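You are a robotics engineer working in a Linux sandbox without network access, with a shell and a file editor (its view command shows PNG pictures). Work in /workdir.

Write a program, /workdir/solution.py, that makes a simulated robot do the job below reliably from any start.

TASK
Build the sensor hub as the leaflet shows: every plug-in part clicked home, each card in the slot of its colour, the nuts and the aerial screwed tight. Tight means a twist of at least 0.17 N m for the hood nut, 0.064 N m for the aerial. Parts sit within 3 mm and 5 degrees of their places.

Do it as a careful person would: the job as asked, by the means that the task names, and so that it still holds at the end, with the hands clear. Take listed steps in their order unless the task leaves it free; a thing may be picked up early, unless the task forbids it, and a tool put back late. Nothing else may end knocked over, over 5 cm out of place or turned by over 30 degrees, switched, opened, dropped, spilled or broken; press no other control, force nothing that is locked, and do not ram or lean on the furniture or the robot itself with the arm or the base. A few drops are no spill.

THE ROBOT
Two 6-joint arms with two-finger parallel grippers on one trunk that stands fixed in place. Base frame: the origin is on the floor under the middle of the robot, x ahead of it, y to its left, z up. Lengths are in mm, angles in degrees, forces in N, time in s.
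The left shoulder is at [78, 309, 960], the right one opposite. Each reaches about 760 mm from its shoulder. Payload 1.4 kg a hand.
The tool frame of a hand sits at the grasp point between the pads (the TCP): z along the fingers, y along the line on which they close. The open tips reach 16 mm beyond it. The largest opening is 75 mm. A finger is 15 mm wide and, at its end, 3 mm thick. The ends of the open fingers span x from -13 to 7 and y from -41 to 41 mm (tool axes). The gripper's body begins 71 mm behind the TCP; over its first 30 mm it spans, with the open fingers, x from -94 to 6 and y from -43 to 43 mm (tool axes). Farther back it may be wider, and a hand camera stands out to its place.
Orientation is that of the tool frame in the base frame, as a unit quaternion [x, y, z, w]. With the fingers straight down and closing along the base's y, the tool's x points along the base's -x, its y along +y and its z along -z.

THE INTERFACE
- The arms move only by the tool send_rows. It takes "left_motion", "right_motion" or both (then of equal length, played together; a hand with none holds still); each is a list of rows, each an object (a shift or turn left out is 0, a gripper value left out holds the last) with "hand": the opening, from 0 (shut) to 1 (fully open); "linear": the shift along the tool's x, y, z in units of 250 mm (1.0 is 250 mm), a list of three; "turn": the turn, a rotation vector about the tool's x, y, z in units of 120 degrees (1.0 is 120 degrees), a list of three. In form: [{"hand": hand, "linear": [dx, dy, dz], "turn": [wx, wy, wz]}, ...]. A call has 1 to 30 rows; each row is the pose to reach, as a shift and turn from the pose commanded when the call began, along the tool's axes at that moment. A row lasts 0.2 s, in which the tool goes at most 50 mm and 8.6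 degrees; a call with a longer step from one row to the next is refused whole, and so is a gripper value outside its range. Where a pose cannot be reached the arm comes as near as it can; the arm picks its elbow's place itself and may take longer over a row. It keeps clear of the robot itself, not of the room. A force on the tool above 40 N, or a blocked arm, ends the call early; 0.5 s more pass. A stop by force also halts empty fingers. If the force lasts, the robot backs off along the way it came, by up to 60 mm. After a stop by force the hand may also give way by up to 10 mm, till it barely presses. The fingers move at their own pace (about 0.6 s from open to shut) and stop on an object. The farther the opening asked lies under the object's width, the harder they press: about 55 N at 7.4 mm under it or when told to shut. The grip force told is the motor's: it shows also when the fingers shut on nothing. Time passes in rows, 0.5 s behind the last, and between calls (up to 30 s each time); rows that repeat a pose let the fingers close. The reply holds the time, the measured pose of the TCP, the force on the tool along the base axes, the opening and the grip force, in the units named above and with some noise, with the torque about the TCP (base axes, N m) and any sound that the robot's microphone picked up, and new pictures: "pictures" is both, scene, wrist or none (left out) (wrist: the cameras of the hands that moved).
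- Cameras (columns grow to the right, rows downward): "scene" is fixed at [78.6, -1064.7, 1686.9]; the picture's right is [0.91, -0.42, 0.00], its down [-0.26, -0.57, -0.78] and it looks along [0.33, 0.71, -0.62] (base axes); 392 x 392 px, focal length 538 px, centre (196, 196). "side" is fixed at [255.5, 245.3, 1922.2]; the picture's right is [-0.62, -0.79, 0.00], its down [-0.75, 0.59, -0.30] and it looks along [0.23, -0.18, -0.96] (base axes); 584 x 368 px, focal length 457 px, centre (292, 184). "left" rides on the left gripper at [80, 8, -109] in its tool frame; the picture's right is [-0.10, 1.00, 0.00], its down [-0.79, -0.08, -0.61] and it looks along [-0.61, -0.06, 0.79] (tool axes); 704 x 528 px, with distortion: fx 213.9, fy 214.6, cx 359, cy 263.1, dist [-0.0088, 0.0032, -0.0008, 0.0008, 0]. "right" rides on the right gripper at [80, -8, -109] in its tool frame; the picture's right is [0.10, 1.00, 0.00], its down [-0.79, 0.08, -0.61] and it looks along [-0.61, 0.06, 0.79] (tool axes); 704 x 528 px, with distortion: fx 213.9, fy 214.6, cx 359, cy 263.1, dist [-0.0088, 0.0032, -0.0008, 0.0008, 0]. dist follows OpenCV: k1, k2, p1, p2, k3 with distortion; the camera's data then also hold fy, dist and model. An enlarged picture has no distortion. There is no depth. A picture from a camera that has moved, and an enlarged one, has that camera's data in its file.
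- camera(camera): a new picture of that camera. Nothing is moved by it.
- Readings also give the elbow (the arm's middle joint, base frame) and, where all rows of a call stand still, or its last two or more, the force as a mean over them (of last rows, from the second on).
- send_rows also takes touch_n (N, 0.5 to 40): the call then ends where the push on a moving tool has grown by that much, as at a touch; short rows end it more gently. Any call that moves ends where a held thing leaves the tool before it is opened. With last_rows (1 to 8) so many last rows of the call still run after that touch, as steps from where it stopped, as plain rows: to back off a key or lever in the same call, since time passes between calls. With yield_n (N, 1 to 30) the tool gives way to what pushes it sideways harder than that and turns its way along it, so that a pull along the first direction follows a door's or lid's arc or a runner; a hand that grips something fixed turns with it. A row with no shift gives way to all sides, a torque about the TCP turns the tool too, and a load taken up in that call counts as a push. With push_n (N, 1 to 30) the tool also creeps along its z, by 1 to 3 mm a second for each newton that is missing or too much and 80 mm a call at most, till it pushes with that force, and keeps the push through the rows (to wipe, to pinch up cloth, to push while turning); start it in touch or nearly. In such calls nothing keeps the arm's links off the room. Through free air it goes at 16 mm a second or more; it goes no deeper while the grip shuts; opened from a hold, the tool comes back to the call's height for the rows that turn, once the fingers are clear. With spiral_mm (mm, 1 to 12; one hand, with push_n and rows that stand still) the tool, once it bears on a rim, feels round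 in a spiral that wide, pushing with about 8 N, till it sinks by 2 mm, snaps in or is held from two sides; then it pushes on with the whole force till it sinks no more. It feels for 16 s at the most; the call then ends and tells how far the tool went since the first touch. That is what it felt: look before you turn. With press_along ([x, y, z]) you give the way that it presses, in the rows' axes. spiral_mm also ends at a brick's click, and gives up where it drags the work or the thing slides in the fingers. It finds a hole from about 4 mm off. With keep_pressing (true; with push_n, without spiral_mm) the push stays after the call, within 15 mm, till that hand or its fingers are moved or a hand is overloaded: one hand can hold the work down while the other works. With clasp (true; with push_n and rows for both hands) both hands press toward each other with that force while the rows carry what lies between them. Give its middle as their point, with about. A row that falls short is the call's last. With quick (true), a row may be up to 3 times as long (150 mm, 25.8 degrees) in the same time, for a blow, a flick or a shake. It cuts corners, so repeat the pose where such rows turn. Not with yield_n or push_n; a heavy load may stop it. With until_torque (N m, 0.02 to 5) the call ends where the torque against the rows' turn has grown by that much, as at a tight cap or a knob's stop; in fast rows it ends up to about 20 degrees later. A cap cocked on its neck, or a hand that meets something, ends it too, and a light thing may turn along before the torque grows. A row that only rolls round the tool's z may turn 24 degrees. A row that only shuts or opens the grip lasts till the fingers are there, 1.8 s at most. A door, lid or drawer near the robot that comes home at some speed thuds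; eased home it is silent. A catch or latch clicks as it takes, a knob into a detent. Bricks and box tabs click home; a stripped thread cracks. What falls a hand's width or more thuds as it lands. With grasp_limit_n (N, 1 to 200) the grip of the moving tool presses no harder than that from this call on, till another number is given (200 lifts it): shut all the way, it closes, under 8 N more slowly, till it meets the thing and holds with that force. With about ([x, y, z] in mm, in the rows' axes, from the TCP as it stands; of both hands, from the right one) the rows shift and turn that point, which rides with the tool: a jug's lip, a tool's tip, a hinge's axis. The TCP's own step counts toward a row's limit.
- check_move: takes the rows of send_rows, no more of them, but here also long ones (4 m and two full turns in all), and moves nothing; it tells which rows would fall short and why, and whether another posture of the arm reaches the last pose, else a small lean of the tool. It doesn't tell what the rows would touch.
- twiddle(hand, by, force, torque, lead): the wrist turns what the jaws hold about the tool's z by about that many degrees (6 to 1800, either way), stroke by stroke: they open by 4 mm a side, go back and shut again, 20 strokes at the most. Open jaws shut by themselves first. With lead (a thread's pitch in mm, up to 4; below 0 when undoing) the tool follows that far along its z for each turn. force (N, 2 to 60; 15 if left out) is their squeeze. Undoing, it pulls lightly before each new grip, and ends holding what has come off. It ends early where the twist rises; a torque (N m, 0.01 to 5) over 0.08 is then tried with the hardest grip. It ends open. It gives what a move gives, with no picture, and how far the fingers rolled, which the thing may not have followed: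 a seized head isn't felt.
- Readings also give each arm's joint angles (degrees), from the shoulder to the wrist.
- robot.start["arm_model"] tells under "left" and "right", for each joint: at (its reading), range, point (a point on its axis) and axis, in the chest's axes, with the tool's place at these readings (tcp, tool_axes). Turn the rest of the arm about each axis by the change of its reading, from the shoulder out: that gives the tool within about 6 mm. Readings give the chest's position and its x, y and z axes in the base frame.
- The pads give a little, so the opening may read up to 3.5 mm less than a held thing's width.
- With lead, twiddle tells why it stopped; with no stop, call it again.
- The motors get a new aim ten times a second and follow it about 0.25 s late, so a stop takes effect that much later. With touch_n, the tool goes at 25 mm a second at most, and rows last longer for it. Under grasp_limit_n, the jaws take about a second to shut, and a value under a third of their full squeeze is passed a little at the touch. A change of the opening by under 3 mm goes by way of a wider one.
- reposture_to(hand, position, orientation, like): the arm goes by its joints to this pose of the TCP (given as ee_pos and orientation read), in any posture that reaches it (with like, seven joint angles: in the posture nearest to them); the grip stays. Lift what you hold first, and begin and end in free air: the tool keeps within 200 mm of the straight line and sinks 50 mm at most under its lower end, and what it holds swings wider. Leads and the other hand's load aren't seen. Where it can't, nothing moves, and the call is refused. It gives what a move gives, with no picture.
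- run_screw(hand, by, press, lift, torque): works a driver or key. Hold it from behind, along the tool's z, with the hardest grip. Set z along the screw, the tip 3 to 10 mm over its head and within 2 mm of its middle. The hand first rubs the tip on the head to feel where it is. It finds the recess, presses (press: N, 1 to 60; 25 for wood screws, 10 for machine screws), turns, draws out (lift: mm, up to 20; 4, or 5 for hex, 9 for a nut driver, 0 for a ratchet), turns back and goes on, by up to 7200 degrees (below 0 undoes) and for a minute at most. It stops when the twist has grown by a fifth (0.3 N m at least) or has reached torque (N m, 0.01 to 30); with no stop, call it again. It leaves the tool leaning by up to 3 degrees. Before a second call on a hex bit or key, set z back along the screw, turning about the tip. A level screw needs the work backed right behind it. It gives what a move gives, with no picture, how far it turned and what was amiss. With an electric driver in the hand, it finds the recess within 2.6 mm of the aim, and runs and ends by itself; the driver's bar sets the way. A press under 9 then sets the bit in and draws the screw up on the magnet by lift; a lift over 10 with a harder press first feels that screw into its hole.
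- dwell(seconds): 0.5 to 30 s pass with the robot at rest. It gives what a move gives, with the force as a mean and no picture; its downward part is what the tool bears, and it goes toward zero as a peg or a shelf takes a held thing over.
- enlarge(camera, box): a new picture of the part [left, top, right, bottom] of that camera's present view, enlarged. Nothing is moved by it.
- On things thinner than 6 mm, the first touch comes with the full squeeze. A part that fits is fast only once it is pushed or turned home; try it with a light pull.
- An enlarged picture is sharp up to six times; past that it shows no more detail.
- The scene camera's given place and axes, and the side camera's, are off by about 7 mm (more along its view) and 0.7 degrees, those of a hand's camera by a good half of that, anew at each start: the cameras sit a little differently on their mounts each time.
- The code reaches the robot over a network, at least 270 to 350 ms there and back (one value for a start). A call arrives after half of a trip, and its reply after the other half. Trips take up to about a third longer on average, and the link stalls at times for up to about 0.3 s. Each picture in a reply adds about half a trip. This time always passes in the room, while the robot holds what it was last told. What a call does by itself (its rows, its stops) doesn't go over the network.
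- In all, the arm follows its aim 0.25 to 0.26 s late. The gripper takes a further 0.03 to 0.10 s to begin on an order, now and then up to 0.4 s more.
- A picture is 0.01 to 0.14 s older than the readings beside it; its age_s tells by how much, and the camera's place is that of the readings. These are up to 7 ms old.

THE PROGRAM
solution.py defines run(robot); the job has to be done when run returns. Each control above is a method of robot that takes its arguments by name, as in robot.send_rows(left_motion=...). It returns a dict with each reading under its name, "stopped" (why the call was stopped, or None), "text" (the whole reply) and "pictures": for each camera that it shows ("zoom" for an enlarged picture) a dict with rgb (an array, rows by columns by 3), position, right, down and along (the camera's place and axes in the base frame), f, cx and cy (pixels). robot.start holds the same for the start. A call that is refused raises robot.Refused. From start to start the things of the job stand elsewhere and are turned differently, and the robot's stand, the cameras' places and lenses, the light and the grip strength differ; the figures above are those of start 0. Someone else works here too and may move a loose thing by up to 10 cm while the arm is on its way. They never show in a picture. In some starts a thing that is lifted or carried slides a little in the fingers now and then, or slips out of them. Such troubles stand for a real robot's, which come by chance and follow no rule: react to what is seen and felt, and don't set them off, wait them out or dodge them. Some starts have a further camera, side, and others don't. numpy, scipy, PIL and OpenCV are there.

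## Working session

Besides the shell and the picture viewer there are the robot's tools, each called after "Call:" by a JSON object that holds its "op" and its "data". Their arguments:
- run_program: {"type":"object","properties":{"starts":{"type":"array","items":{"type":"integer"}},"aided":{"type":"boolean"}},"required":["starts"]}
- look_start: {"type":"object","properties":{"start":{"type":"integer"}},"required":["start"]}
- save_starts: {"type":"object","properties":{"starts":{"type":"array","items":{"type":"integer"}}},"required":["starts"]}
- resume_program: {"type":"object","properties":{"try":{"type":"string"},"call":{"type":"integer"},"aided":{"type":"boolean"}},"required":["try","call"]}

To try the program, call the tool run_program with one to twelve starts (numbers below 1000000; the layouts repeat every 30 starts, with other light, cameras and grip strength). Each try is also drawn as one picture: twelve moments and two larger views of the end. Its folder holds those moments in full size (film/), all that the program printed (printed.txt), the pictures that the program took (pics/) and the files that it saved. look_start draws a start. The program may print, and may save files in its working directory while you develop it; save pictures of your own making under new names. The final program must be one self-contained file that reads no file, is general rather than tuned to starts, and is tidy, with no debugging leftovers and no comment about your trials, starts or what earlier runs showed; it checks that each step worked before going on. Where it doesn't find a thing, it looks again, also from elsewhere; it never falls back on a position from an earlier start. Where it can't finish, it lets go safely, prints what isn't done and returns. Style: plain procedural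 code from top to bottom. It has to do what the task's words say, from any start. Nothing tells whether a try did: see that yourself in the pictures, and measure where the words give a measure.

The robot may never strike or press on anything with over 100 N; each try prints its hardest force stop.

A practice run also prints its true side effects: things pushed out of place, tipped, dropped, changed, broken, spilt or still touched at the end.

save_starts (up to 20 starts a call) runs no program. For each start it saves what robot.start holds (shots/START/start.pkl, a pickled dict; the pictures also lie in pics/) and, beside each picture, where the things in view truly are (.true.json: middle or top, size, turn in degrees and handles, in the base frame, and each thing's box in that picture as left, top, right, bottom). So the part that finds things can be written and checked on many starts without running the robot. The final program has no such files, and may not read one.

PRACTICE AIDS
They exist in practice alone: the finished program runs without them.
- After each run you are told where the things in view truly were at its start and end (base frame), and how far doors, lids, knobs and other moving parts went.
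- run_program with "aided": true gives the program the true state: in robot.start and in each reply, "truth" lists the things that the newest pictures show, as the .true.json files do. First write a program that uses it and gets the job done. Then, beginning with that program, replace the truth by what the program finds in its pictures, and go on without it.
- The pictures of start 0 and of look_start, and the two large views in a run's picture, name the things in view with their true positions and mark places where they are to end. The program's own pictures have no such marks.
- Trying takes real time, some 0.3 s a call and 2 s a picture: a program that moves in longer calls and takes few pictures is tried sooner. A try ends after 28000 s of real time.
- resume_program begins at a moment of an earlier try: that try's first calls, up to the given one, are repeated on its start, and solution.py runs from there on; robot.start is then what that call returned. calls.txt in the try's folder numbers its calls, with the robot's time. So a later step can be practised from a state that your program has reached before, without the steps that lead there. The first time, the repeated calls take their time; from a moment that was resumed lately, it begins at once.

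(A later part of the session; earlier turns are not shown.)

```bash
cd /workdir; cat src/a_geo.py src/c_models.py src/d_vision.py
```

```text
import itertools

import cv2
import numpy as np
from scipy.optimize import least_squares
from scipy.spatial import ConvexHull
from scipy.spatial.transform import Rotation

TABLE = 740.0
HANDS = ('left', 'right')
SIDE = {'left': 1, 'right': -1}
OTHER = {'left': 'right', 'right': 'left'}


# ---------------------------------------------------------------- poses

def vec(*values):
    return np.array(values, float)


def norm(v):
    return float(np.linalg.norm(v))


def unit(v):
    return v / np.maximum(np.linalg.norm(v, axis=-1, keepdims=True), 1e-9)


def wrap(angle, period=360):
    return (angle + period / 2) % period - period / 2


def shift(x, y, z):
    pose = np.eye(4)
    pose[:3, 3] = x, y, z
    return pose


def turn(x, y, z):
    """The pose of a rotation vector in degrees."""
    pose = np.eye(4)
    pose[:3, :3] = cv2.Rodrigues(np.radians(vec(x, y, z)))[0]
    return pose


def rotvec(pose):
    return Rotation.from_matrix(pose[..., :3, :3]).as_rotvec(degrees=True)


def twist(pose):
    return np.concatenate([pose[..., :3, 3], rotvec(pose)], -1)


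def from_twist(v):
    return shift(*v[:3]) @ turn(*v[3:])


def inv(pose):
    return np.linalg.inv(pose)


def apply(pose, points):
    return points @ pose[:3, :3].T + pose[:3, 3]


def yaw_of(pose):
    return float(np.degrees(np.arctan2(pose[1, 0] - pose[0, 1], pose[0, 0] + pose[1, 1])))


def lean_of(pose):
    return float(np.degrees(np.arccos(np.clip(pose[2, 2], -1, 1))))


def upright(x, y, z, yaw):
    return shift(x, y, z) @ turn(0, 0, yaw)


def pointing(yaw, tilt=0.0):
    """Fingers down, leaning by tilt so that they point toward the heading yaw."""
    return turn(0, 0, yaw) @ turn(0, 180 - tilt, 0)


# ---------------------------------------------------------------- shapes of the things

COLOURS = {
    'table': (140, 146, 144), 'pcb': (25, 85, 58), 'cream': (190, 182, 150), 'green': (55, 150, 70),
    'black': (28, 28, 30), 'white': (200, 200, 195), 'gold': (185, 145, 50), 'metal': (165, 165, 178),
    'post': (120, 122, 118), 'blue': (35, 90, 180), 'yellow': (210, 175, 35), 'red': (180, 40, 40),
    'orange': (215, 105, 30), 'purple': (115, 40, 160), 'hood': (50, 80, 120), 'brown': (90, 55, 30),
    'finger': (40, 40, 40)}
MATERIALS = list(COLOURS)
CARDS = ('blue', 'yellow', 'red')


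def solid(points, material, radius=0.0):
    """A convex body: its corners, face planes, edges with their two faces, and edge radius."""
    points = np.array(points, float)
    hull = ConvexHull(points)
    planes, face = np.unique(hull.equations.round(5) + 0.0, axis=0, return_inverse=True)
    edges = [[*(set(corners) & set(hull.simplices[j])), face[i], face[j]]
             for i, corners in enumerate(hull.simplices) for j in hull.neighbors[i] if face[i] < face[j]]
    return {'points': points, 'planes': planes, 'edges': np.array(edges), 'radius': radius,
            'material': MATERIALS.index(material)}


def box(xs, ys, zs, material, radius=0.0):
    return solid(list(itertools.product(xs, ys, zs)), material, radius)


def span(middle, size):
    return middle - size / 2, middle + size / 2


def rod(x, y, zs, width, material, sides=12, top=None, phase=0.0):
    angles = (np.arange(sides) + phase) * 2 * np.pi / sides
    return solid([(x + w / 2 * np.cos(a), y + w / 2 * np.sin(a), z)
                  for z, w in zip(zs, (width, top or width)) for a in angles], material)


def wall(xs, ys, height, material, inner):
    """A socket's wall, chamfered at the top on its inner side (an axis and a sign)."""
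    points = [(x, y, z) for x in xs for y in ys for z in (0, height - 1.2, height)]
    axis, sign = inner
    edge = (xs, ys)[axis][sign > 0]
    return solid([np.array(p) - np.eye(3)[axis] * sign * 1.2 * (p[2] == height and p[axis] == edge)
                  for p in points], material)


def socket(x, y, length, width, height, material, key=None):
    xs, ys = span(x, length), span(y, width)
    fronts = [xs] if key is None else [(xs[0], x + key - 2.1), (x + key + 2.1, xs[1])]
    return [wall((xs[0], xs[0] + 2), ys, height, material, (0, 1)),
            wall((xs[1] - 2, xs[1]), ys, height, material, (0, -1)),
            wall(xs, (ys[1] - 2, ys[1]), height, material, (1, -1))] + [
        wall(part, (ys[0], ys[0] + 2), height, material, (1, 1)) for part in fronts]


def finger_shape(width):
    """Both fingers at an opening and the gripper's body, in the tool frame."""
    sections = [(16, -7, 0, 2), (-10, -30.4, 0.8, 6.5), (-30, -47.8, 2, 14.8), (-50, -75, 4.1, 23.3), (-62, -94, 4.6, 24)]
    shape = [box((-94, 8), (-62, 62), (-100, -60), 'finger')]
    for side in (-1, 1):
        rings = [[(x, side * (width / 2 + y), z) for x in (back, 6) for y in (inner, outer)]
                 for z, back, inner, outer in sections]
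        shape += [solid(a + b, 'finger') for a, b in zip(rings, rings[1:])]
    return shape


# ---------------------------------------------------------------- fitting a shape to a picture

def features(rgb):
    """Brightness and two colour ratios, all logarithmic, so that shade and colour cast only shift them."""
    r, g, b = np.moveaxis(np.log(np.asarray(rgb, np.float32) + 10), -1, 0)
    return np.stack([0.15 * (r + g + b), r - g, b - g], -1)


TINTS = features(list(COLOURS.values()))


def project(picture, points):
    return points[..., :2] / np.maximum(points[..., 2:], 1) * picture['f'] + (picture['cx'], picture['cy'])


def rays(picture, pixels):
    flat = (pixels - vec(picture['cx'], picture['cy'])) / picture['f']
    return np.concatenate([flat, np.ones(flat.shape[:-1] + (1,))], -1)


def sample(image, pixels):
    where = (pixels - 0.5).astype(np.float32)
    return cv2.remap(image, where[..., 0], where[..., 1], cv2.INTER_LINEAR, borderMode=cv2.BORDER_REPLICATE)


def in_frame(picture, pixels, border=3):
    height, width = picture['rgb'].shape[:2]
    return ((pixels > border) & (pixels < (width - border, height - border))).all(-1)


def cast(picture, scene, pixels):
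    """Depth and material at the pixels, for a list of shapes with their poses in the camera's frame."""
    ray = rays(picture, pixels)
    depth, material = np.full(len(ray), np.inf), np.zeros(len(ray), int)
    for shape, pose in scene:
        eye = inv(pose)[:3, 3]
        local = ray @ pose[:3, :3]
        for body in shape:
            corners = project(picture, apply(pose, body['points']))
            near = np.flatnonzero(((pixels >= corners.min(0)) & (pixels <= corners.max(0))).all(1))
            if len(near):
                rate = local[near] @ body['planes'][:, :3].T + 1e-12
                t = -(body['planes'][:, :3] @ eye + body['planes'][:, 3]) / rate
                enter = np.where(rate < 0, t, 0).max(1)
                hit = (enter < np.where(rate > 0, t, np.inf).min(1)) & (enter < depth[near])
                depth[near[hit]], material[near[hit]] = enter[hit], body['material']
    return depth, material


def outline(picture, shape, pose, others, spacing):
    """Points on the shape's visible borders between two materials, with the contrast to expect there."""
    eye = inv(pose)[:3, 3]
    found = []
    for index, body in enumerate(shape):
        a, b, first, second = body['edges'].T
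        points, normals = body['points'], body['planes'][:, :3]
        facing = normals @ eye + body['planes'][:, 3] > 0
        corners = project(picture, apply(pose, points))
        counts = np.clip(np.linalg.norm(corners[a] - corners[b], axis=1) / spacing, 1, 150).astype(int)
        counts *= facing[first] != facing[second]
        edge = np.repeat(np.arange(len(a)), counts)
        along = (np.arange(len(edge)) - np.repeat(counts.cumsum() - counts, counts) + 0.5) / counts[edge]
        run = points[b[edge]] - points[a[edge]]
        point = points[a[edge]] + along[:, None] * run
        outward = normals[first[edge]] + normals[second[edge]]
        across = unit(np.cross(point - eye, run))
        across *= np.sign((across * outward).sum(1, keepdims=True))
        found.append((point, point + body['radius'] * (across - outward), across,
                      np.stack([0 * edge + index, a[edge], b[edge], along], 1)))
    sharp, point, across, ident = map(np.concatenate, zip(*found))
    seen = apply(pose, sharp)
    pixel = project(picture, seen)
    normal = unit(project(picture, apply(pose, sharp + 0.1 * across)) - pixel)
    keep = in_frame(picture, pixel) & (seen[:, 2] > 20)
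    point, seen, pixel, normal, ident, sharp = point[keep], seen[keep], pixel[keep], normal[keep], ident[keep], sharp[keep]
    depth, material = cast(picture, [(shape, pose), *others], np.concatenate([pixel - normal, pixel + normal]))
    depth, material = depth.reshape(2, -1), material.reshape(2, -1)
    own = np.array([body['material'] for body in shape])[ident[:, 0].astype(int)]
    keep = (depth.min(0) > seen[:, 2] - 1.5 - 4 * seen[:, 2] / picture['f']) & (material[0] == own)
    keep &= (material[0] != material[1]) & (material[1] != MATERIALS.index('finger'))
    outline.ident = (ident[keep], (point - sharp)[keep])
    return point[keep], normal[keep], (TINTS[material[1]] - TINTS[material[0]])[keep]


def smoothed(picture, blur):
    if ('smooth', blur) not in picture:
        picture['smooth', blur] = cv2.GaussianBlur(features(picture['rgb']), (0, 0), blur)
    return picture['smooth', blur]


def responses(picture, pixel, normal, contrast, reach, blur):
    """How well the picture shows the expected contrast at steps along each point's normal."""
    step = max(0.5, blur / 2)
    offsets = np.arange(-np.ceil(reach / step), np.ceil(reach / step) + 1) * step
    line = pixel[:, None] + offsets[:, None] * normal[:, None]
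    gap, image = (0.7 + blur) * normal[:, None], smoothed(picture, blur)
    sideways = gap[..., ::-1] * (1.5, -1.5)
    change = sum(sample(image, line + gap + k * sideways) - sample(image, line - gap + k * sideways)
                 for k in (-1, 0, 1)) / 3
    size = np.linalg.norm(contrast, axis=1)[:, None]
    along = (change * contrast[:, None]).sum(2) / size
    agreement = np.clip(along / (np.linalg.norm(change, axis=2) + 1e-6), 0, 1)
    return offsets, along * agreement ** 2 / size


def best_shift(picture, pixel, normal, contrast, reach):
    """The shift of the whole outline in the picture at which most of it meets an edge."""
    blur = max(1.5, round(reach / 20))
    offsets, response = responses(picture, pixel, normal, contrast, reach, blur)
    steps = np.arange(-reach, reach + 1, blur)
    shifts = np.stack(np.meshgrid(steps, steps), -1).reshape(-1, 2)
    shifts = shifts[np.linalg.norm(shifts, axis=1) <= reach]
    column = np.rint((normal @ shifts.T - offsets[0]) / (offsets[1] - offsets[0])).astype(int)
    votes = np.minimum(np.take_along_axis(response, np.clip(column, 0, len(offsets) - 1), 1), 0.4).mean(0)
    return shifts[np.argmax(votes * (1 - 0.15 * (shifts ** 2).sum(1) / reach ** 2))]


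def fit(picture, shape, guess, slack, others=(), reach=12, search=0):
    """Fits a shape's pose (camera frame) to a picture. slack: how far each of its six coordinates may be off.

    Gives the pose, the share of the outline that was found, and the information matrix of the measurement."""
    pose, share, information = guess, 0.0, np.zeros((6, 6))
    prior = np.diag(1 / np.square(np.array(slack, float)))
    stages = [r for r in (24, 12, 6) if r <= reach] + [3, 2]
    for stage, width in enumerate([0] * (search > 0) + stages):
        point, normal, contrast = outline(picture, shape, pose, others, 4 if 0 < width < 6 else 7)
        if len(point) < 12:
            return pose, 0.0, information
        pixel = project(picture, apply(pose, point))
        if width == 0:
            offsets = (normal @ best_shift(picture, pixel, normal, contrast, search))[:, None]
            strength, width = np.ones_like(offsets), 24
        else:
            steps, response = responses(picture, pixel, normal, contrast, width + 1.5, max(0.7, width / 8))
            left, middle, right = response[:, :-2], response[:, 1:-1], response[:, 2:]
            peak = (middle > left) & (middle >= right) & (middle > 0.07) & (middle > 0.25 * response.max(1)[:, None])
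            offsets = steps[1:-1] + (steps[1] - steps[0]) * np.clip(
                (right - left) / (2 * (2 * middle - left - right) + 1e-9), -1, 1)
            strength = peak * np.minimum(middle, 0.4) / 0.4
        rate = np.stack([((project(picture, apply(pose @ from_twist(0.01 * e), point)) - pixel) * normal).sum(1)
                         for e in np.eye(6)], 1) * 100
        change, before = np.zeros(6), twist(inv(guess) @ pose)
        for sigma in width * vec(1, 0.7, 0.5, 0.4, 0.3, 0.3):
            weight = strength * np.exp(-0.5 * ((offsets - (rate @ change)[:, None]) / sigma) ** 2)
            total = weight.sum(1)
            wanted = (weight * offsets).sum(1) / (total + 1e-9)
            trust = total / (total + 0.1) / max(1, len(point) / 40) / max(0.5, width / 4) ** 2
            information = (rate.T * trust) @ rate
            change = np.linalg.solve(information + prior, (rate.T * trust) @ wanted - prior @ before)
        pose = pose @ from_twist(change)
        share = float(((strength > 0) & (np.abs(offsets - (rate @ change)[:, None]) < 1.5)).any(1).mean())
        fit.last = (point, normal, pixel + wanted[:, None] * normal, total / (total + 0.1), outline.ident)
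    return pose, share, information
```

```bash
cd /workdir; cat dev/lib0.py dev/e4.py dev/params.py tools/off.py
```

```text
import numpy as np, cv2, pickle, time
from scipy.spatial.transform import Rotation as Rot
np.set_printoptions(precision=2, suppress=True, linewidth=200)
A = lambda *v: np.array(v, float)
def Rx(d): return Rot.from_euler('x', d, degrees=True).as_matrix()
def Ry(d): return Rot.from_euler('y', d, degrees=True).as_matrix()
def Rz(d): return Rot.from_euler('z', d, degrees=True).as_matrix()
DOWN = np.diag([-1., 1, -1])
def tool(yaw, tilt=0): return Rz(yaw) @ Ry(-tilt) @ DOWN
def rv(R): return np.degrees(Rot.from_matrix(R).as_rotvec())
def RV(v): return Rot.from_rotvec(np.radians(v)).as_matrix()
class S: pass
LOG = []
def init(robot):
    S.robot = robot; S.r = robot.start; S.n = 0
    S.cmd = {h: meas(h) for h in ('left', 'right')}
def meas(h): return np.array(S.r[h + '_ee_pos']), Rot.from_quat(S.r[h + '_orientation']).as_matrix()
def call(name, **kw):
    t = time.time()
    r = getattr(S.robot, name)(**kw); S.n += 1
    LOG.append((name, kw, {k: v for k, v in r.items() if k != 'pictures'}))
    if 'left_ee_pos' in r and 'right_ee_pos' in r: S.r = r
    elif 'time' in r: S.r = {**S.r, **r}
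    return r
def rows_to(h, p, R, step=40, turn=8, grip=None, hold=0):
    p0, R0 = S.cmd[h]
    d = R0.T @ (p - p0); w = rv(R0.T @ R)
    n = max(1, int(np.ceil(max(np.linalg.norm(d) / step, np.linalg.norm(w) / turn))))
    out = []
    for k in list(range(1, n + 1)) + [n] * hold:
        row = {'linear': (d * k / n / 250).tolist(), 'turn': (w * k / n / 120).tolist()}
        if grip is not None: row['hand'] = grip / 75
        out.append(row)
    return out
def move(h, p, R, step=40, turn=8, grip=None, hold=0, show=True, **kw):
    p = np.array(p, float)
    rows = rows_to(h, p, R, step, turn, grip, hold)
    if len(rows) > 30:
        p0, R0 = S.cmd[h]
        move(h, (p + p0) / 2, R0 @ RV(rv(R0.T @ R) / 2), step, turn, grip, 0, False, **kw)
        return move(h, p, R, step, turn, grip, hold, show, **kw)
    r = call('send_rows', **{h + '_motion': rows}, **kw)
    S.cmd[h] = (p, R)
    if show:
        pm, Rm = meas(h)
        print(S.n, h, 'cmd', p, 'err', pm - p, rv(Rm @ R.T), 'F', r[h + '_contact_force'], 'w', r[h + '_grip_width'], 'stop', r['stopped'], 't', r['time'], extra(r))
    return r
def extra(r):
    return [l for l in r['text'].split('\n') if not l.startswith(('left_', 'right_', 'time', 'chest'))]
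def save(pic, name):
    cv2.imwrite(name + '.png', pic['rgb'][..., ::-1])
    pickle.dump({**{k: v for k, v in pic.items() if k != 'rgb'}, 'r': {k: v for k, v in S.r.items() if k not in ('pictures', 'text', 'truth')}}, open(name + '.pkl', 'wb'))
def shot(cam, name):
    p = call('camera', camera=cam)['pictures'][cam]; save(p, name); return p
def campose(cam):
    if cam in ('left', 'right'):
        s = 1 if cam == 'left' else -1
        p, R = meas(cam)
        r = A(-0.0978 * s, 0.9952, 0); a = A(-0.609, -0.0598 * s, 0.791)
        return p + R @ A(80, 8 * s, -109), R @ np.stack([r, np.cross(a, r), a], 1), 213.9, 359, 263.1, 704, 528
    q = S.robot.start['pictures'][cam]
    return q['position'], np.stack([q['right'], q['down'], q['along']], 1), q['f'], q['cx'], q['cy'], q['rgb'].shape[1], q['rgb'].shape[0]
def zoom(cam, point, k, name):
    c, R, f, cx, cy, W, H = campose(cam)
    v = R.T @ (np.array(point, float) - c)
    u, w = cx + f * v[0] / v[2], cy + f * v[1] / v[2]
    bw, bh = W / k / 2, H / k / 2
    u = np.clip(u, bw, W - bw); w = np.clip(w, bh, H - bh)
    p = call('enlarge', camera=cam, box=[float(u - bw), float(w - bh), float(u + bw), float(w + bh)])['pictures']['zoom']
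    save(p, name); return p
def truth(name):
    return [t for t in S.r.get('truth', S.robot.start.get('truth', [])) if name in t['name']]
def run(robot):
    init(robot)
    try: main(robot)
    finally: pickle.dump(LOG, open('log.pkl', 'wb'))
R0 = np.array([[0, 0, 1.], [0, 1, 0], [-1, 0, 0]])
def ik(h, p, R):
    s = 1 if h == 'left' else -1
    w = p - 166.3 * R[..., 2] - 44 * R[..., 0] - A(60, 300 * s, 960)
    a1 = np.arctan2(w[..., 1], w[..., 0]); c, n = np.cos(a1), np.sin(a1)
    M = R @ R0.T
    M = np.stack([c[..., None] * M[..., 0, :] + n[..., None] * M[..., 1, :], -n[..., None] * M[..., 0, :] + c[..., None] * M[..., 1, :], M[..., 2, :] + 0 * c[..., None]], -2)
    a6 = np.arcsin(np.clip(M[..., 1, 0], -1, 1)); pit = np.arctan2(-M[..., 2, 0], M[..., 0, 0]); a7 = np.arctan2(-M[..., 1, 2], M[..., 1, 1])
    r = np.hypot(w[..., 0], w[..., 1]) - 20 - 74 * np.cos(pit); z = w[..., 2] + 74 * np.sin(pit)
    L1, L2 = 264, np.hypot(245, 60); d = np.hypot(r, z)
    el = np.arccos(np.clip((d * d - L1 * L1 - L2 * L2) / (2 * L1 * L2), -1, 1))
    q2 = np.arctan2(r, z) - np.arctan2(L2 * np.sin(el), L1 + L2 * np.cos(el))
    q4 = el + np.arctan2(60, 245)
    q5 = pit - q2 - q4 + np.pi / 2
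    return np.degrees(np.stack([-s * a1, q2, q4, q5, s * a6 + np.pi / 2, -s * a7], -1)), L1 + L2 - d
LO, HI = A(-148, -88, 2, -88, 2, -118), A(173, 118, 175, 88, 178, 118)
def margin(h, p, R):
    q, slack = ik(h, p, R)
    return np.minimum(np.minimum(q - LO, HI - q).min(-1), slack)
def lookpose(h, point, dist, yaw, tilt, off):
    s = 1 if h == 'left' else -1
    R = tool(yaw, tilt); a = np.radians(37.5 - off)
    return np.array(point, float) - R @ (A(80, 8 * s, -109) + dist * A(-np.sin(a), -0.06 * s, np.cos(a))), R
def hop(h, p, R, z=930, **kw):
    p0, Rc = S.cmd[h]
    if np.linalg.norm((p - p0)[:2]) > 60 or np.linalg.norm(rv(Rc.T @ R)) > 20:
        if p0[2] < z - 5: move(h, A(p0[0], p0[1], z), Rc, show=False)
        if np.linalg.norm(rv(Rc.T @ R)) > 120: move(h, A(p[0], p[1], max(z, p[2])), tool(0, 10), show=False)
        move(h, A(p[0], p[1], max(z, p[2])), R, show=False)
    return move(h, p, R, **kw)
def extra(r):
    return [l for l in r['text'].split('\n') if not l.startswith(('left', 'right', 'time', 'chest'))]
def fk(h, q):
    s = 1 if h == 'left' else -1
    B = Rz(-s * q[0]); pit = q[1] + q[2] - 90 + q[3]
    w = A(60, 300 * s, 960) + B @ (A(20, 0, 0) + Ry(q[1]) @ A(0, 0, 264) + Ry(q[1] + q[2] - 90) @ A(245, 0, 60) + Ry(pit) @ A(74, 0, 0))
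    R = B @ Ry(pit) @ Rz(s * (q[4] - 90)) @ Rx(-s * q[5]) @ R0
    return w + 166.3 * R[:, 2] + 44 * R[:, 0], R
def jmove(h, p, R, hold=2, grip=None):
    p0, Rc = S.cmd[h]; q0 = ik(h, p0, Rc)[0]; q1 = ik(h, p, R)[0]
    for n in range(1, 200):
        W = [fk(h, q0 + (q1 - q0) * k / n) for k in range(n + 1)]
        if all(np.linalg.norm(a[0] - b[0]) < 45 and np.linalg.norm(rv(a[1].T @ b[1])) < 8 for a, b in zip(W, W[1:])): break
    W = W[1:] + [W[-1]] * hold
    while W:
        part, W = W[:30], W[30:]; p0, Rc = S.cmd[h]
        rows = [{'linear': (Rc.T @ (a - p0) / 250).tolist(), 'turn': (rv(Rc.T @ b) / 120).tolist(), **({} if grip is None else {'hand': grip / 75})} for a, b in part]
        r = call('send_rows', **{h + '_motion': rows}); S.cmd[h] = part[-1]
    pm, Rm = meas(h)
    print(S.n, h, 'cmd', p, 'err', pm - p, rv(Rm @ R.T), 'F', r[h + '_contact_force'], 'stop', r['stopped'], 't', r['time'], extra(r))
def save(pic, name):
    cv2.imwrite(name + '.jpg', pic['rgb'][..., ::-1], [cv2.IMWRITE_JPEG_QUALITY, 97, cv2.IMWRITE_JPEG_SAMPLING_FACTOR, cv2.IMWRITE_JPEG_SAMPLING_FACTOR_444])
    pickle.dump({**{k: v for k, v in pic.items() if k != 'rgb'}, 'cmd': dict(S.cmd), 'truth': LOG[-1][2].get('truth'), 'r': {k: v for k, v in S.r.items() if k not in ('pictures', 'text', 'truth')}}, open(name + '.pkl', 'wb'))
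def main(robot):
    rng = np.random.default_rng(int(robot.start['left_ee_pos'][0]))
    print('T0', time.time())
    ch = A(*truth('chassis')[0]['centre']); bd = A(*truth('board')[0]['centre']); hd = A(*truth('hood')[0]['centre'])
    print(robot.check_move(left_motion=[{'linear': [0, 0, 0.1]}, {'linear': [-3, 0, 0.1]}])['text'])
    for h, s in (('left', 1), ('right', -1)): jmove(h, A(280, 480 * s, 980), tool(0, 10))
    for h, s in (('left', 1), ('right', -1)):
        jmove(h, A(430, 300 * s, 900), tool(0, 0))
        for g in (75, 40, 15, 0):
            move(h, *S.cmd[h], grip=g, hold=4, show=False); zoom(h, meas(h)[0], 3, f'fin_{h}{g}')
        move(h, *S.cmd[h], grip=75, hold=3, show=False)
        n = 0
        while n < 22:
            pt = ch + A(rng.uniform(-30, 30), rng.uniform(-60, 60), -36) if n < 16 else (bd if s > 0 else hd)
            p, R = lookpose(h, pt, rng.uniform(220, 400), rng.uniform(-130, 130), rng.uniform(-15, 50), rng.uniform(5, 30))
            R = R @ Rx(rng.normal() * 6)
            cam = p + R @ A(80, 0, -109)
            if margin(h, p, R) < 4 or p[2] < 885 or cam[2] < 885 or p[0] > 640 or cam[0] < 230: continue
            jmove(h, p, R)
            zoom(h, pt, 1.7, f'cal_{h}{n:02d}'); n += 1
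        jmove(h, A(280, 480 * s, 980), tool(0, 10))
    print('T1', time.time())
P = dict(th=1.6, slot0=-94.5, slotp=28, sloty=20, rectw=18, rectl=68, gw=8, gy0=26, gy1=31, gh=20, sw=7, sh=6, sl=52,
         dcx=-3, dcy=8, dcw=22, dcl=38, dch=24.4, labw=18.5, labl=7.5,
         rx0=34, rxp=32, ry=38.3, rl=19.6, rw=32.6, rh=6, rk=3.8, fx0=42, fxp=40, fy=-3.1, fl=30.6, fw=14.6, fh=6,
         sx0=-96, sxp=32, sy=-47.7, sxl=28.6, sxw=16.6, sxh=4, sk=5.4, ty=-47.7, tl=26.6, tw=18.6, thh=6, tk=5,
         chx=-4, chy=-30.5, chw=8, chl=4.6, h1x=-109, h1y=59, h2x=109, h2y=-12, ring=7, capx=-3, capp=13, capy=51, capd=9, caph=10)
def board_model(P):
    globals().update(P)
    m = [box((-115, 115), (-65, 65), (-th, 0), 'pcb'), box(span(dcx, dcw), span(dcy, dcl), (0, dch), 'black', 1.0),
         box(span(dcx, labw), span(dcy, labl), (dch, dch + .05), 'white')]
    for i, c in enumerate(CARDS):
        x = slot0 + slotp * i
        m += [box(span(x, rectw), span(sloty, rectl), (0, .05), c), box(span(x, sw), span(sloty, sl), (0, sh), 'black')]
        m += [box(span(x, gw), (sloty + s * gy0, sloty + s * gy1), (0, gh), 'white') for s in (-1, 1)]
        m += socket(rx0 + rxp * i, ry, rl, rw, rh, 'black', rk) + socket(sx0 + sxp * (4 + i), ty, tl, tw, thh, 'green', tk)
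    for i in range(2): m += socket(fx0 + fxp * i, fy, fl, fw, fh, 'black')
    for i in range(4): m += socket(sx0 + sxp * i, sy, sxl, sxw, sxh, 'cream', sk)
    for i in range(7): m += [box(span(sx0 + sxp * i + chx, chw), span(chy, chl), (0, 1), 'black')]
    m += [rod(h1x, h1y, (0, .05), ring, 'gold'), rod(h2x, h2y, (0, .05), ring, 'gold')]
    return m
PC = dict(ct=10, sox=109, soy=58, sod=10, soh=6, piny=-12, pinh=6, pind=4, pox=125, poy=25, pod=11, poh=66, std=6, sth=83)
def chassis_model(P):
    globals().update(P)
    m = [box((-145, 145), (-75, 75), (-ct, 0), 'metal', 1.0)]
    for x, y in [(-sox, -soy), (0, -soy), (sox, -soy), (-sox, soy), (0, soy), (sox, soy), (sox, piny)]: m += [rod(x, y, (0, soh), sod, 'gold', 6, phase=.5)]
    for s in (-1, 1): m += [rod(s * pox, poy, (0, poh), pod, 'post', 6, phase=.5), rod(s * pox, poy, (poh, sth), std, 'post', 8)]
    return m
PH = dict(hh=67, hx=125, hd=7, hax=0, hal=54, haw=16, hah=14, jx=75, jd=12, jh=3, lx=-69, ly=-29.5, ll=66, lw=14, vx0=-99, vxp=7.9, vy=9, vl=41, vw=2.8)
def hood_model(P):
    globals().update(P)
    m = [box((-138, 138), (-47, 47), (-hh, 0), 'hood'), box(span(hax, hal), span(0, haw), (0, hah), 'black', 1.5), rod(jx, 0, (0, jh), jd, 'gold', 6, phase=.5),
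         box(span(lx, ll), span(ly, lw), (0, .05), 'white')]
    m += [rod(s * hx, 0, (0, .05), hd, 'black') for s in (-1, 1)] + [box(span(vx0 + vxp * i, vw), span(vy, vl), (0, .05), 'black') for i in range(8)]
    return m
P.update(slot0=-95, slotp=28, sloty=20, rectw=18.6, rectl=69.3, gw=7.7, gy0=25, gy1=31.6, gh=20, sw=6.2, sh=7.6, sl=50, dcx=-3, dcy=8, dcw=22, dcl=39, rh=7, sy=-48, ty=-48, sk=5, h1y=58, ring=7.7, chy=-31, ry=38, fy=-3)
PF = dict(z0=8, xa0=-4, xb0=6, t0=2.2, g0=0, z1=-12, xa1=-22, xb1=6, t1=5.5, g1=0, z2=-35, xa2=-45, xb2=6, t2=13, g2=1, z3=-62, xa3=-90, xb3=6, t3=22, g3=2, zt=0)
def finger_model(P, w):
    m = []
    for s in (-1, 1):
        ring = [[(x, s * (w / 2 + y), P[f'z{i}'] + (P['zt'] if i == 0 and x == P['xa0'] else 0)) for x in (P[f'xa{i}'], P[f'xb{i}']) for y in (P[f'g{i}'], P[f't{i}'])] for i in range(4)]
        m += [solid(ring[i] + ring[i + 1], 'black') for i in range(3)]
    return m
def mount(h):
    s = SIDE[h]; r = vec(-0.0978 * s, 0.9952, 0); a = unit(vec(-0.6093, -0.0599 * s, 0.7907)); r = unit(r - a * (r @ a))
    T = shift(80, 8 * s, -109.1); T[:3, :3] = np.stack([r, np.cross(a, r), a], 1); return T
PF = dict(z0=9, xa0=-5, xb=6, t0=2.4, g0=0, d1=26, xa1=-30, t1=8, g1=1.8, d2=46, xa2=-49, t2=16, g2=3.1, d3=66, xa3=-75, t3=25.5, g3=4.5, d0=0)
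def finger_model(P, w):
    m = []
    for s in (-1, 1):
        ring = [[(x, s * (w / 2 + y), P['z0'] - P[f'd{i}']) for x in (P[f'xa{i}'], P['xb']) for y in (P[f'g{i}'], P[f't{i}'])] for i in range(4)]
        m += [solid(ring[i] + ring[i + 1], 'black') for i in range(3)]
    return m
PC.update(sth=78, poh=63, ct=12)
PH.update(fg=10)
def hood_model(P):
    globals().update(P)
    m = [box((-138, 138), (-45, 47), (-hh, 0), 'hood'), box((-138, 138), (-47, -45), (fg - hh, 0), 'hood'), box(span(hax, hal), span(0, haw), (0, hah), 'black', 1.5), rod(jx, 0, (0, jh), jd, 'gold', 6, phase=.5),
         box(span(lx, ll), span(ly, lw), (0, .05), 'white')]
    m[0] = box((-138, 138), (-38, 47), (-hh, -.1), 'hood'); m[1] = box((-138, 138), (-47, 46.9), (fg - hh, 0), 'hood')
    m += [rod(s * hx, 0, (0, .05), hd, 'black') for s in (-1, 1)]
    return m
MOUNT = {(4,'left'):(-5.07,5.43,3.23),(4,'right'):(-2.27,0,.18),(7,'left'):(4.28,-3.05,-2),(7,'right'):(-.24,-1.32,-3.66),(8,'left'):(-.88,-.46,4.67),(8,'right'):(-.85,-1.66,3.4),(16,'left'):(1.64,3.24,-1.85),(16,'right'):(4.19,.52,-3.27)}
import numpy as np, cv2, pickle, sys, json, glob
from scipy.spatial.transform import Rotation as Rot
np.set_printoptions(precision=2, suppress=True, linewidth=200)
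def load(name):
    d = pickle.load(open(name + '.pkl', 'rb')); d['rgb'] = cv2.imread(name + '.png' if glob.glob(name+'.png') else name+'.jpg')[..., ::-1].copy(); return d
def Kof(d): return np.array([[d['f'], 0, d['cx']], [0, d.get('fy', d['f']), d['cy']], [0, 0, 1.]])
def pnp(d, P, U):
    ok, r, t = cv2.solvePnP(np.array(P, float), np.array(U, float), Kof(d), None, flags=cv2.SOLVEPNP_SQPNP)
    r, t = cv2.solvePnPRefineLM(np.array(P, float), np.array(U, float), Kof(d), None, r, t)
    R = cv2.Rodrigues(r)[0]; t = t.ravel()
    q = (np.array(P) @ R.T + t) @ Kof(d).T
    print('pnp res', np.abs(q[:, :2] / q[:, 2:] - U).max())
    return R, t
def rect(d, R, t, xr, yr, s, z=0, grid=10, gain=1.0):
    X, Y = np.meshgrid(np.arange(xr[0], xr[1], 1 / s), np.arange(yr[1], yr[0], -1 / s))
    q = (np.stack([X, Y, 0 * X + z], -1) @ R.T + t) @ Kof(d).T
    im = cv2.remap(d['rgb'], (q[..., 0] / q[..., 2]).astype('f4'), (q[..., 1] / q[..., 2]).astype('f4'), cv2.INTER_CUBIC)
    im = (255 * (im / 255.) ** (1 / gain)).astype('u1')
    if grid:
        for x in range(int(np.ceil(xr[0] / grid)) * grid, int(xr[1]), grid):
            cv2.putText(im, str(x), (int((x - xr[0]) * s) - 8, 10), 0, 0.35, (255, 0, 255), 1)
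            for y in range(int(np.ceil(yr[0] / grid)) * grid, int(yr[1]), grid):
                cv2.drawMarker(im, (int(round((x - xr[0]) * s)), int(round((yr[1] - y) * s))), (255, 0, 255), cv2.MARKER_CROSS, 5)
        for y in range(int(np.ceil(yr[0] / grid)) * grid, int(yr[1]), grid):
            cv2.putText(im, str(y), (0, int((yr[1] - y) * s) + 4), 0, 0.35, (255, 0, 255), 1)
    return im
def out(name, im): cv2.imwrite('/workdir/v/' + name + '.png', np.ascontiguousarray(im[..., ::-1]))
def tile(ims, cols):
    h = max(i.shape[0] for i in ims); w = max(i.shape[1] for i in ims)
    M = np.zeros(((len(ims) + cols - 1) // cols * h, cols * w, 3), 'u1')
    for k, i in enumerate(ims): M[k // cols * h:k // cols * h + i.shape[0], k % cols * w:k % cols * w + i.shape[1]] = i
    return M
def src(*names):
    return '\n'.join(open('/workdir/' + n).read() for n in names)
def overlay(G, d, shape, pose, others=(), gain=1.4, k=1):
    im = (255 * (d['rgb'] / 255.) ** (1 / gain)).astype('u1')
    im = cv2.resize(im, None, fx=k, fy=k, interpolation=cv2.INTER_CUBIC) if k != 1 else im.copy()
    p, n, c = G['outline'](d, shape, pose, others, 4)
    for u in G['project'](d, G['apply'](pose, p)) * k:
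        cv2.circle(im, (int(u[0]), int(u[1])), 0 if k == 1 else 1, (255, 0, 255), -1)
    return im
def campose(d):
    T = np.eye(4); M = np.stack([d['right'], d['down'], d['along']], 1); T[:3, :3] = Rot.from_matrix(M).as_matrix(); T[:3, 3] = d['position']; return T
def calibrate(G, make, P, views, free, rounds=3, slack=(20, 20, 20, 5, 5, 5), others=None, hold=None):
    """views: list of [pic, pose]; refines P[free]"""
    for it in range(rounds):
        m = make(P); data = []
        for i, v in enumerate(views):
            v[1], sh, _ = G['fit'](v[0], m, v[1], hold or slack, others(v[0]) if others else (), reach=12 if it == 0 else 6)
            data.append(G['fit'].last)
            if it == rounds - 1: print('share %.2f' % sh, end=' ')
        def pts(m, idt):
            ident, off = idt
            return np.array([m[int(i)]['points'][int(a)] * (1 - u) + m[int(i)]['points'][int(b)] * u for i, a, b, u in ident]) + off
        def res(m, poses): return [((G['project'](v[0], G['apply'](T, pts(m, dd[4]))) - dd[2]) * dd[1]).sum(1) for v, T, dd in zip(views, poses, data)]
        poses = [v[1] for v in views]; r0 = np.concatenate(res(m, poses)); w = np.concatenate([dd[3] for dd in data])
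        J = [(np.concatenate(res(make({**P, k: P[k] + .01}), poses)) - r0) / .01 for k in free]
        base = [pts(m, dd[4]) for dd in data]; ofs = np.cumsum([0] + [len(b) for b in base])
        for i, (v, dd) in enumerate(zip(views, data)):
            for e in np.eye(6):
                col = np.zeros(len(r0)); col[ofs[i]:ofs[i + 1]] = (((G['project'](v[0], G['apply'](v[1] @ G['from_twist'](.01 * e), base[i])) - dd[2]) * dd[1]).sum(1) - r0[ofs[i]:ofs[i + 1]]) / .01; J.append(col)
        J = np.array(J).T; pri = np.r_[np.ones(len(free)) * .5, np.tile(1 / np.square(hold or slack), len(views))]
        H = (J.T * w) @ J + np.diag(pri); x = -np.linalg.solve(H, (J.T * w) @ r0)
        for k, dx in zip(free, x): P[k] += dx
        for i, v in enumerate(views): v[1] = v[1] @ G['from_twist'](x[len(free) + 6 * i:][:6])
    sd = np.sqrt(np.diag(np.linalg.inv(H)))
    print(); print(', '.join(f'{k}={P[k]:.2f}' + ('?' if s > .25 else '') for k, s in zip(free, sd)))
```

View /workdir/start0/pics/000_scene.png

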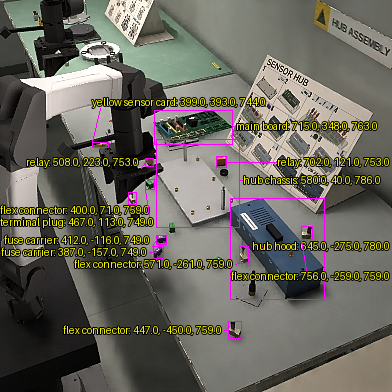

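View /workdir/start0/pics/000_right.png

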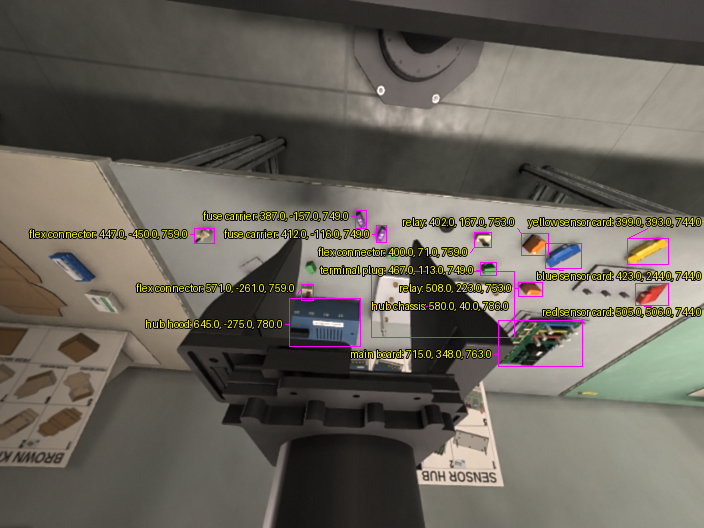

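```bash
cd /workdir; ls v runs/004_start1 runs/006_start4 shots/3 shots/3/pics; cat shots/3/pics/*left*.true.json | head -c 1500
```

```text
runs/004_start1:
aer0.pkl
aer0.png
aer1.pkl
aer1.png
aer2.pkl
aer2.png
bd0_1.pkl
bd0_1.png
bd1_1.pkl
bd1_1.png
bd2_1.pkl
bd2_1.png
board1.pkl
board1.png
board2.pkl
board2.png
calls.txt
card0.pkl
card0.png
card1.pkl
card1.png
card2.pkl
card2.png
card3.pkl
card3.png
card4.pkl
card4.png
chas1.pkl
chas1.png
film
film.png
flex0.pkl
flex0.png
flex1.pkl
flex1.png
flex2.pkl
flex2.png
flex3.pkl
flex3.png
flex4.pkl
flex4.png
fuse0.pkl
fuse0.png
fuse1.pkl
fuse1.png
fuse2.pkl
fuse2.png
fuse3.pkl
fuse3.png
fuse4.pkl
fuse4.png
hood0.pkl
hood0.png
hood1.pkl
hood1.png
hood2.pkl
hood2.png
log.pkl
nut0.pkl
nut0.png
nut1.pkl
nut1.png
nut2.pkl
nut2.png
nut3.pkl
nut3.png
nut4.pkl
nut4.png
pics
post0.pkl
post0.png
post1.pkl
post1.png
printed.txt
rack0.pkl
rack0.png
rack1.pkl
rack1.png
rack2.pkl
rack2.png
relay0.pkl
relay0.png
relay1.pkl
relay1.png
relay2.pkl
relay2.png
relay3.pkl
relay3.png
relay4.pkl
relay4.png
solution.py
term0.pkl
term0.png
term1.pkl
term1.png
term2.pkl
term2.png
term3.pkl
term3.png
term4.pkl
term4.png

runs/006_start4:
cal_left00.jpg
cal_left00.pkl
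cal_left01.jpg
cal_left01.pkl
cal_left02.jpg
cal_left02.pkl
cal_left03.jpg
cal_left03.pkl
cal_left04.jpg
cal_left04.pkl
cal_left05.jpg
cal_left05.pkl
cal_left06.jpg
cal_left06.pkl
cal_left07.jpg
cal_left07.pkl
cal_left08.jpg
cal_left08.pkl
cal_left09.jpg
cal_left09.pkl
cal_left10.jpg
cal_left10.pkl
cal_left11.jpg
cal_left11.pkl
cal_left12.jpg
cal_left12.pkl
cal_left13.jpg
cal_left13.pkl
cal_left14.jpg
cal_left14.pkl
cal_left15.jpg
cal_left15.pkl
cal_left16.jpg
cal_left16.pkl
cal_left17.jpg
cal_left17.pkl
cal_left18.jpg
cal_left18.pkl
cal_left19.jpg
cal_left19.pkl
cal_left20.jpg
cal_left20.pkl
cal_left21.jpg
cal_left21.pkl
cal_right00.jpg
cal_right00.pkl
cal_right01.jpg
cal_right01.pkl
cal_right02.jpg
cal_right02.pkl
cal_right03.jpg
cal_right03.pkl
cal_right04.jpg
cal_right04.pkl
cal_right05.jpg
cal_right05.pkl
cal_right06.jpg
cal_right06.pkl
cal_right07.jpg
cal_right07.pkl
cal_right08.jpg
cal_right08.pkl
cal_right09.jpg
cal_right09.pkl
cal_right10.jpg
cal_right10.pkl
cal_right11.jpg
cal_right11.pkl
cal_right12.jpg
cal_right12.pkl
cal_right13.jpg
cal_right13.pkl
cal_right14.jpg
cal_right14.pkl
cal_right15.jpg
cal_right15.pkl
cal_right16.jpg
cal_right16.pkl
cal_right17.jpg
cal_right17.pkl
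cal_right18.jpg
cal_right18.pkl
cal_right19.jpg
cal_right19.pkl
cal_right20.jpg
cal_right20.pkl
cal_right21.jpg
cal_right21.pkl
calls.txt
film
film.png
fin_left0.jpg
fin_left0.pkl
fin_left15.jpg
fin_left15.pkl
fin_left40.jpg
fin_left40.pkl
fin_left75.jpg
fin_left75.pkl
fin_right0.jpg
fin_right0.pkl
fin_right15.jpg
fin_right15.pkl
fin_right40.jpg
fin_right40.pkl
fin_right75.jpg
fin_right75.pkl
log.pkl
pics
printed.txt
solution.py

shots/3:
pics
start.pkl

shots/3/pics:
000_left.json
000_left.png
000_left.true.json
000_right.json
000_right.png
000_right.true.json
000_scene.json
000_scene.png
000_scene.true.json
000_side.json
000_side.png
000_side.true.json

v:
a.png
b.png
{"time_s": 0.0, "things": [{"name": "hub chassis", "centre": [524.0, -8.0, 786.0], "size": [290.0, 150.0, 93.0], "yaw": -88.0, "tilt": 0, "foot_top_z": [740.0, 833.0], "box": [76, 258, 247, 341]}, {"name": "main board", "centre": [738.0, 378.0, 764.0], "size": [230.0, 130.0, 26.0], "yaw": 15.0, "tilt": 5, "foot_top_z": [740.0, 788.0], "box": [311, 302, 383, 349]}, {"name": "hub hood", "centre": [632.0, -436.0, 780.0], "size": [276.0, 94.0, 81.0], "yaw": 54.0, "tilt": 0, "foot_top_z": [740.0, 821.0], "box": [-4, 319, 113, 376]}, {"name": "blue sensor card", "centre": [483.0, 274.0, 755.0], "size": [12.0, 56.0, 44.0], "yaw": -37.0, "tilt": 95, "foot_top_z": [734.0, 775.0], "box": [275, 261, 286, 270]}, {"name": "yellow sensor card", "centre": [356.0, 193.0, 744.0], "size": [12.0, 56.0, 44.0], "yaw": 172.0, "tilt": 81, "foot_top_z": [735.0, 754.0], "box": [199, 202, 241, 225]}, {"name": "red sensor card", "centre": [447.0, 336.0, 757.0], "size": [12.0, 56.0, 44.0], "yaw": 92.0, "tilt": 90, "foot_top_z": [751.0, 763.0], "box": [297, 239, 328, 262]}, {"name": "relay", "centre": [330.0, 293.0, 753.0], "size": [15.0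, 30.0, 27.0], "yaw": 167.0, "tilt": 0, "foot_top_z": [740.0, 767.0], "box": [255, 188, 280, 204]}, {"name": "relay", "centre": [331.0, 472.0, 753.0], "size": [15.0, 30.0, 27.0], "yaw": 80.0, "tilt": 0, "foot_top_z": [740.0, 767.0], "box": [372, 170, 385, 194]}, {"name": "relay", "centre": [337.0, -133.0, 753.0], "size": [15.0, 30.0, 27.0], "yaw": -59.0, "tilt": 0, "foot_
```

```bash
cd /workdir; cat tools/mont.py; python3 tools/mont.py v/a.png 3 0.62 runs/004_start1/{bd0_1,bd1_1,chas1,card0,card2,rack1,flex1,relay1,aer1}.png
```

```text
import sys
from PIL import Image, ImageDraw
def mont(out, files, cols=2, scale=1.0, label=True):
    ims=[Image.open(f).convert('RGB') if isinstance(f,str) else f for f in files]
    ims=[i.resize((int(i.width*scale),int(i.height*scale)),Image.LANCZOS) for i in ims]
    w=max(i.width for i in ims); h=max(i.height for i in ims)
    rows=(len(ims)+cols-1)//cols
    M=Image.new('RGB',(w*cols,h*rows))
    d=ImageDraw.Draw(M)
    for k,i in enumerate(ims):
        M.paste(i,((k%cols)*w,(k//cols)*h))
        if label and isinstance(files[k],str): d.text(((k%cols)*w+3,(k//cols)*h+3),files[k].split('/')[-1][:-4],fill=(255,255,0))
    M.save(out)
if __name__=='__main__':
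    mont(sys.argv[1],sys.argv[4:],int(sys.argv[2]),float(sys.argv[3]))
```

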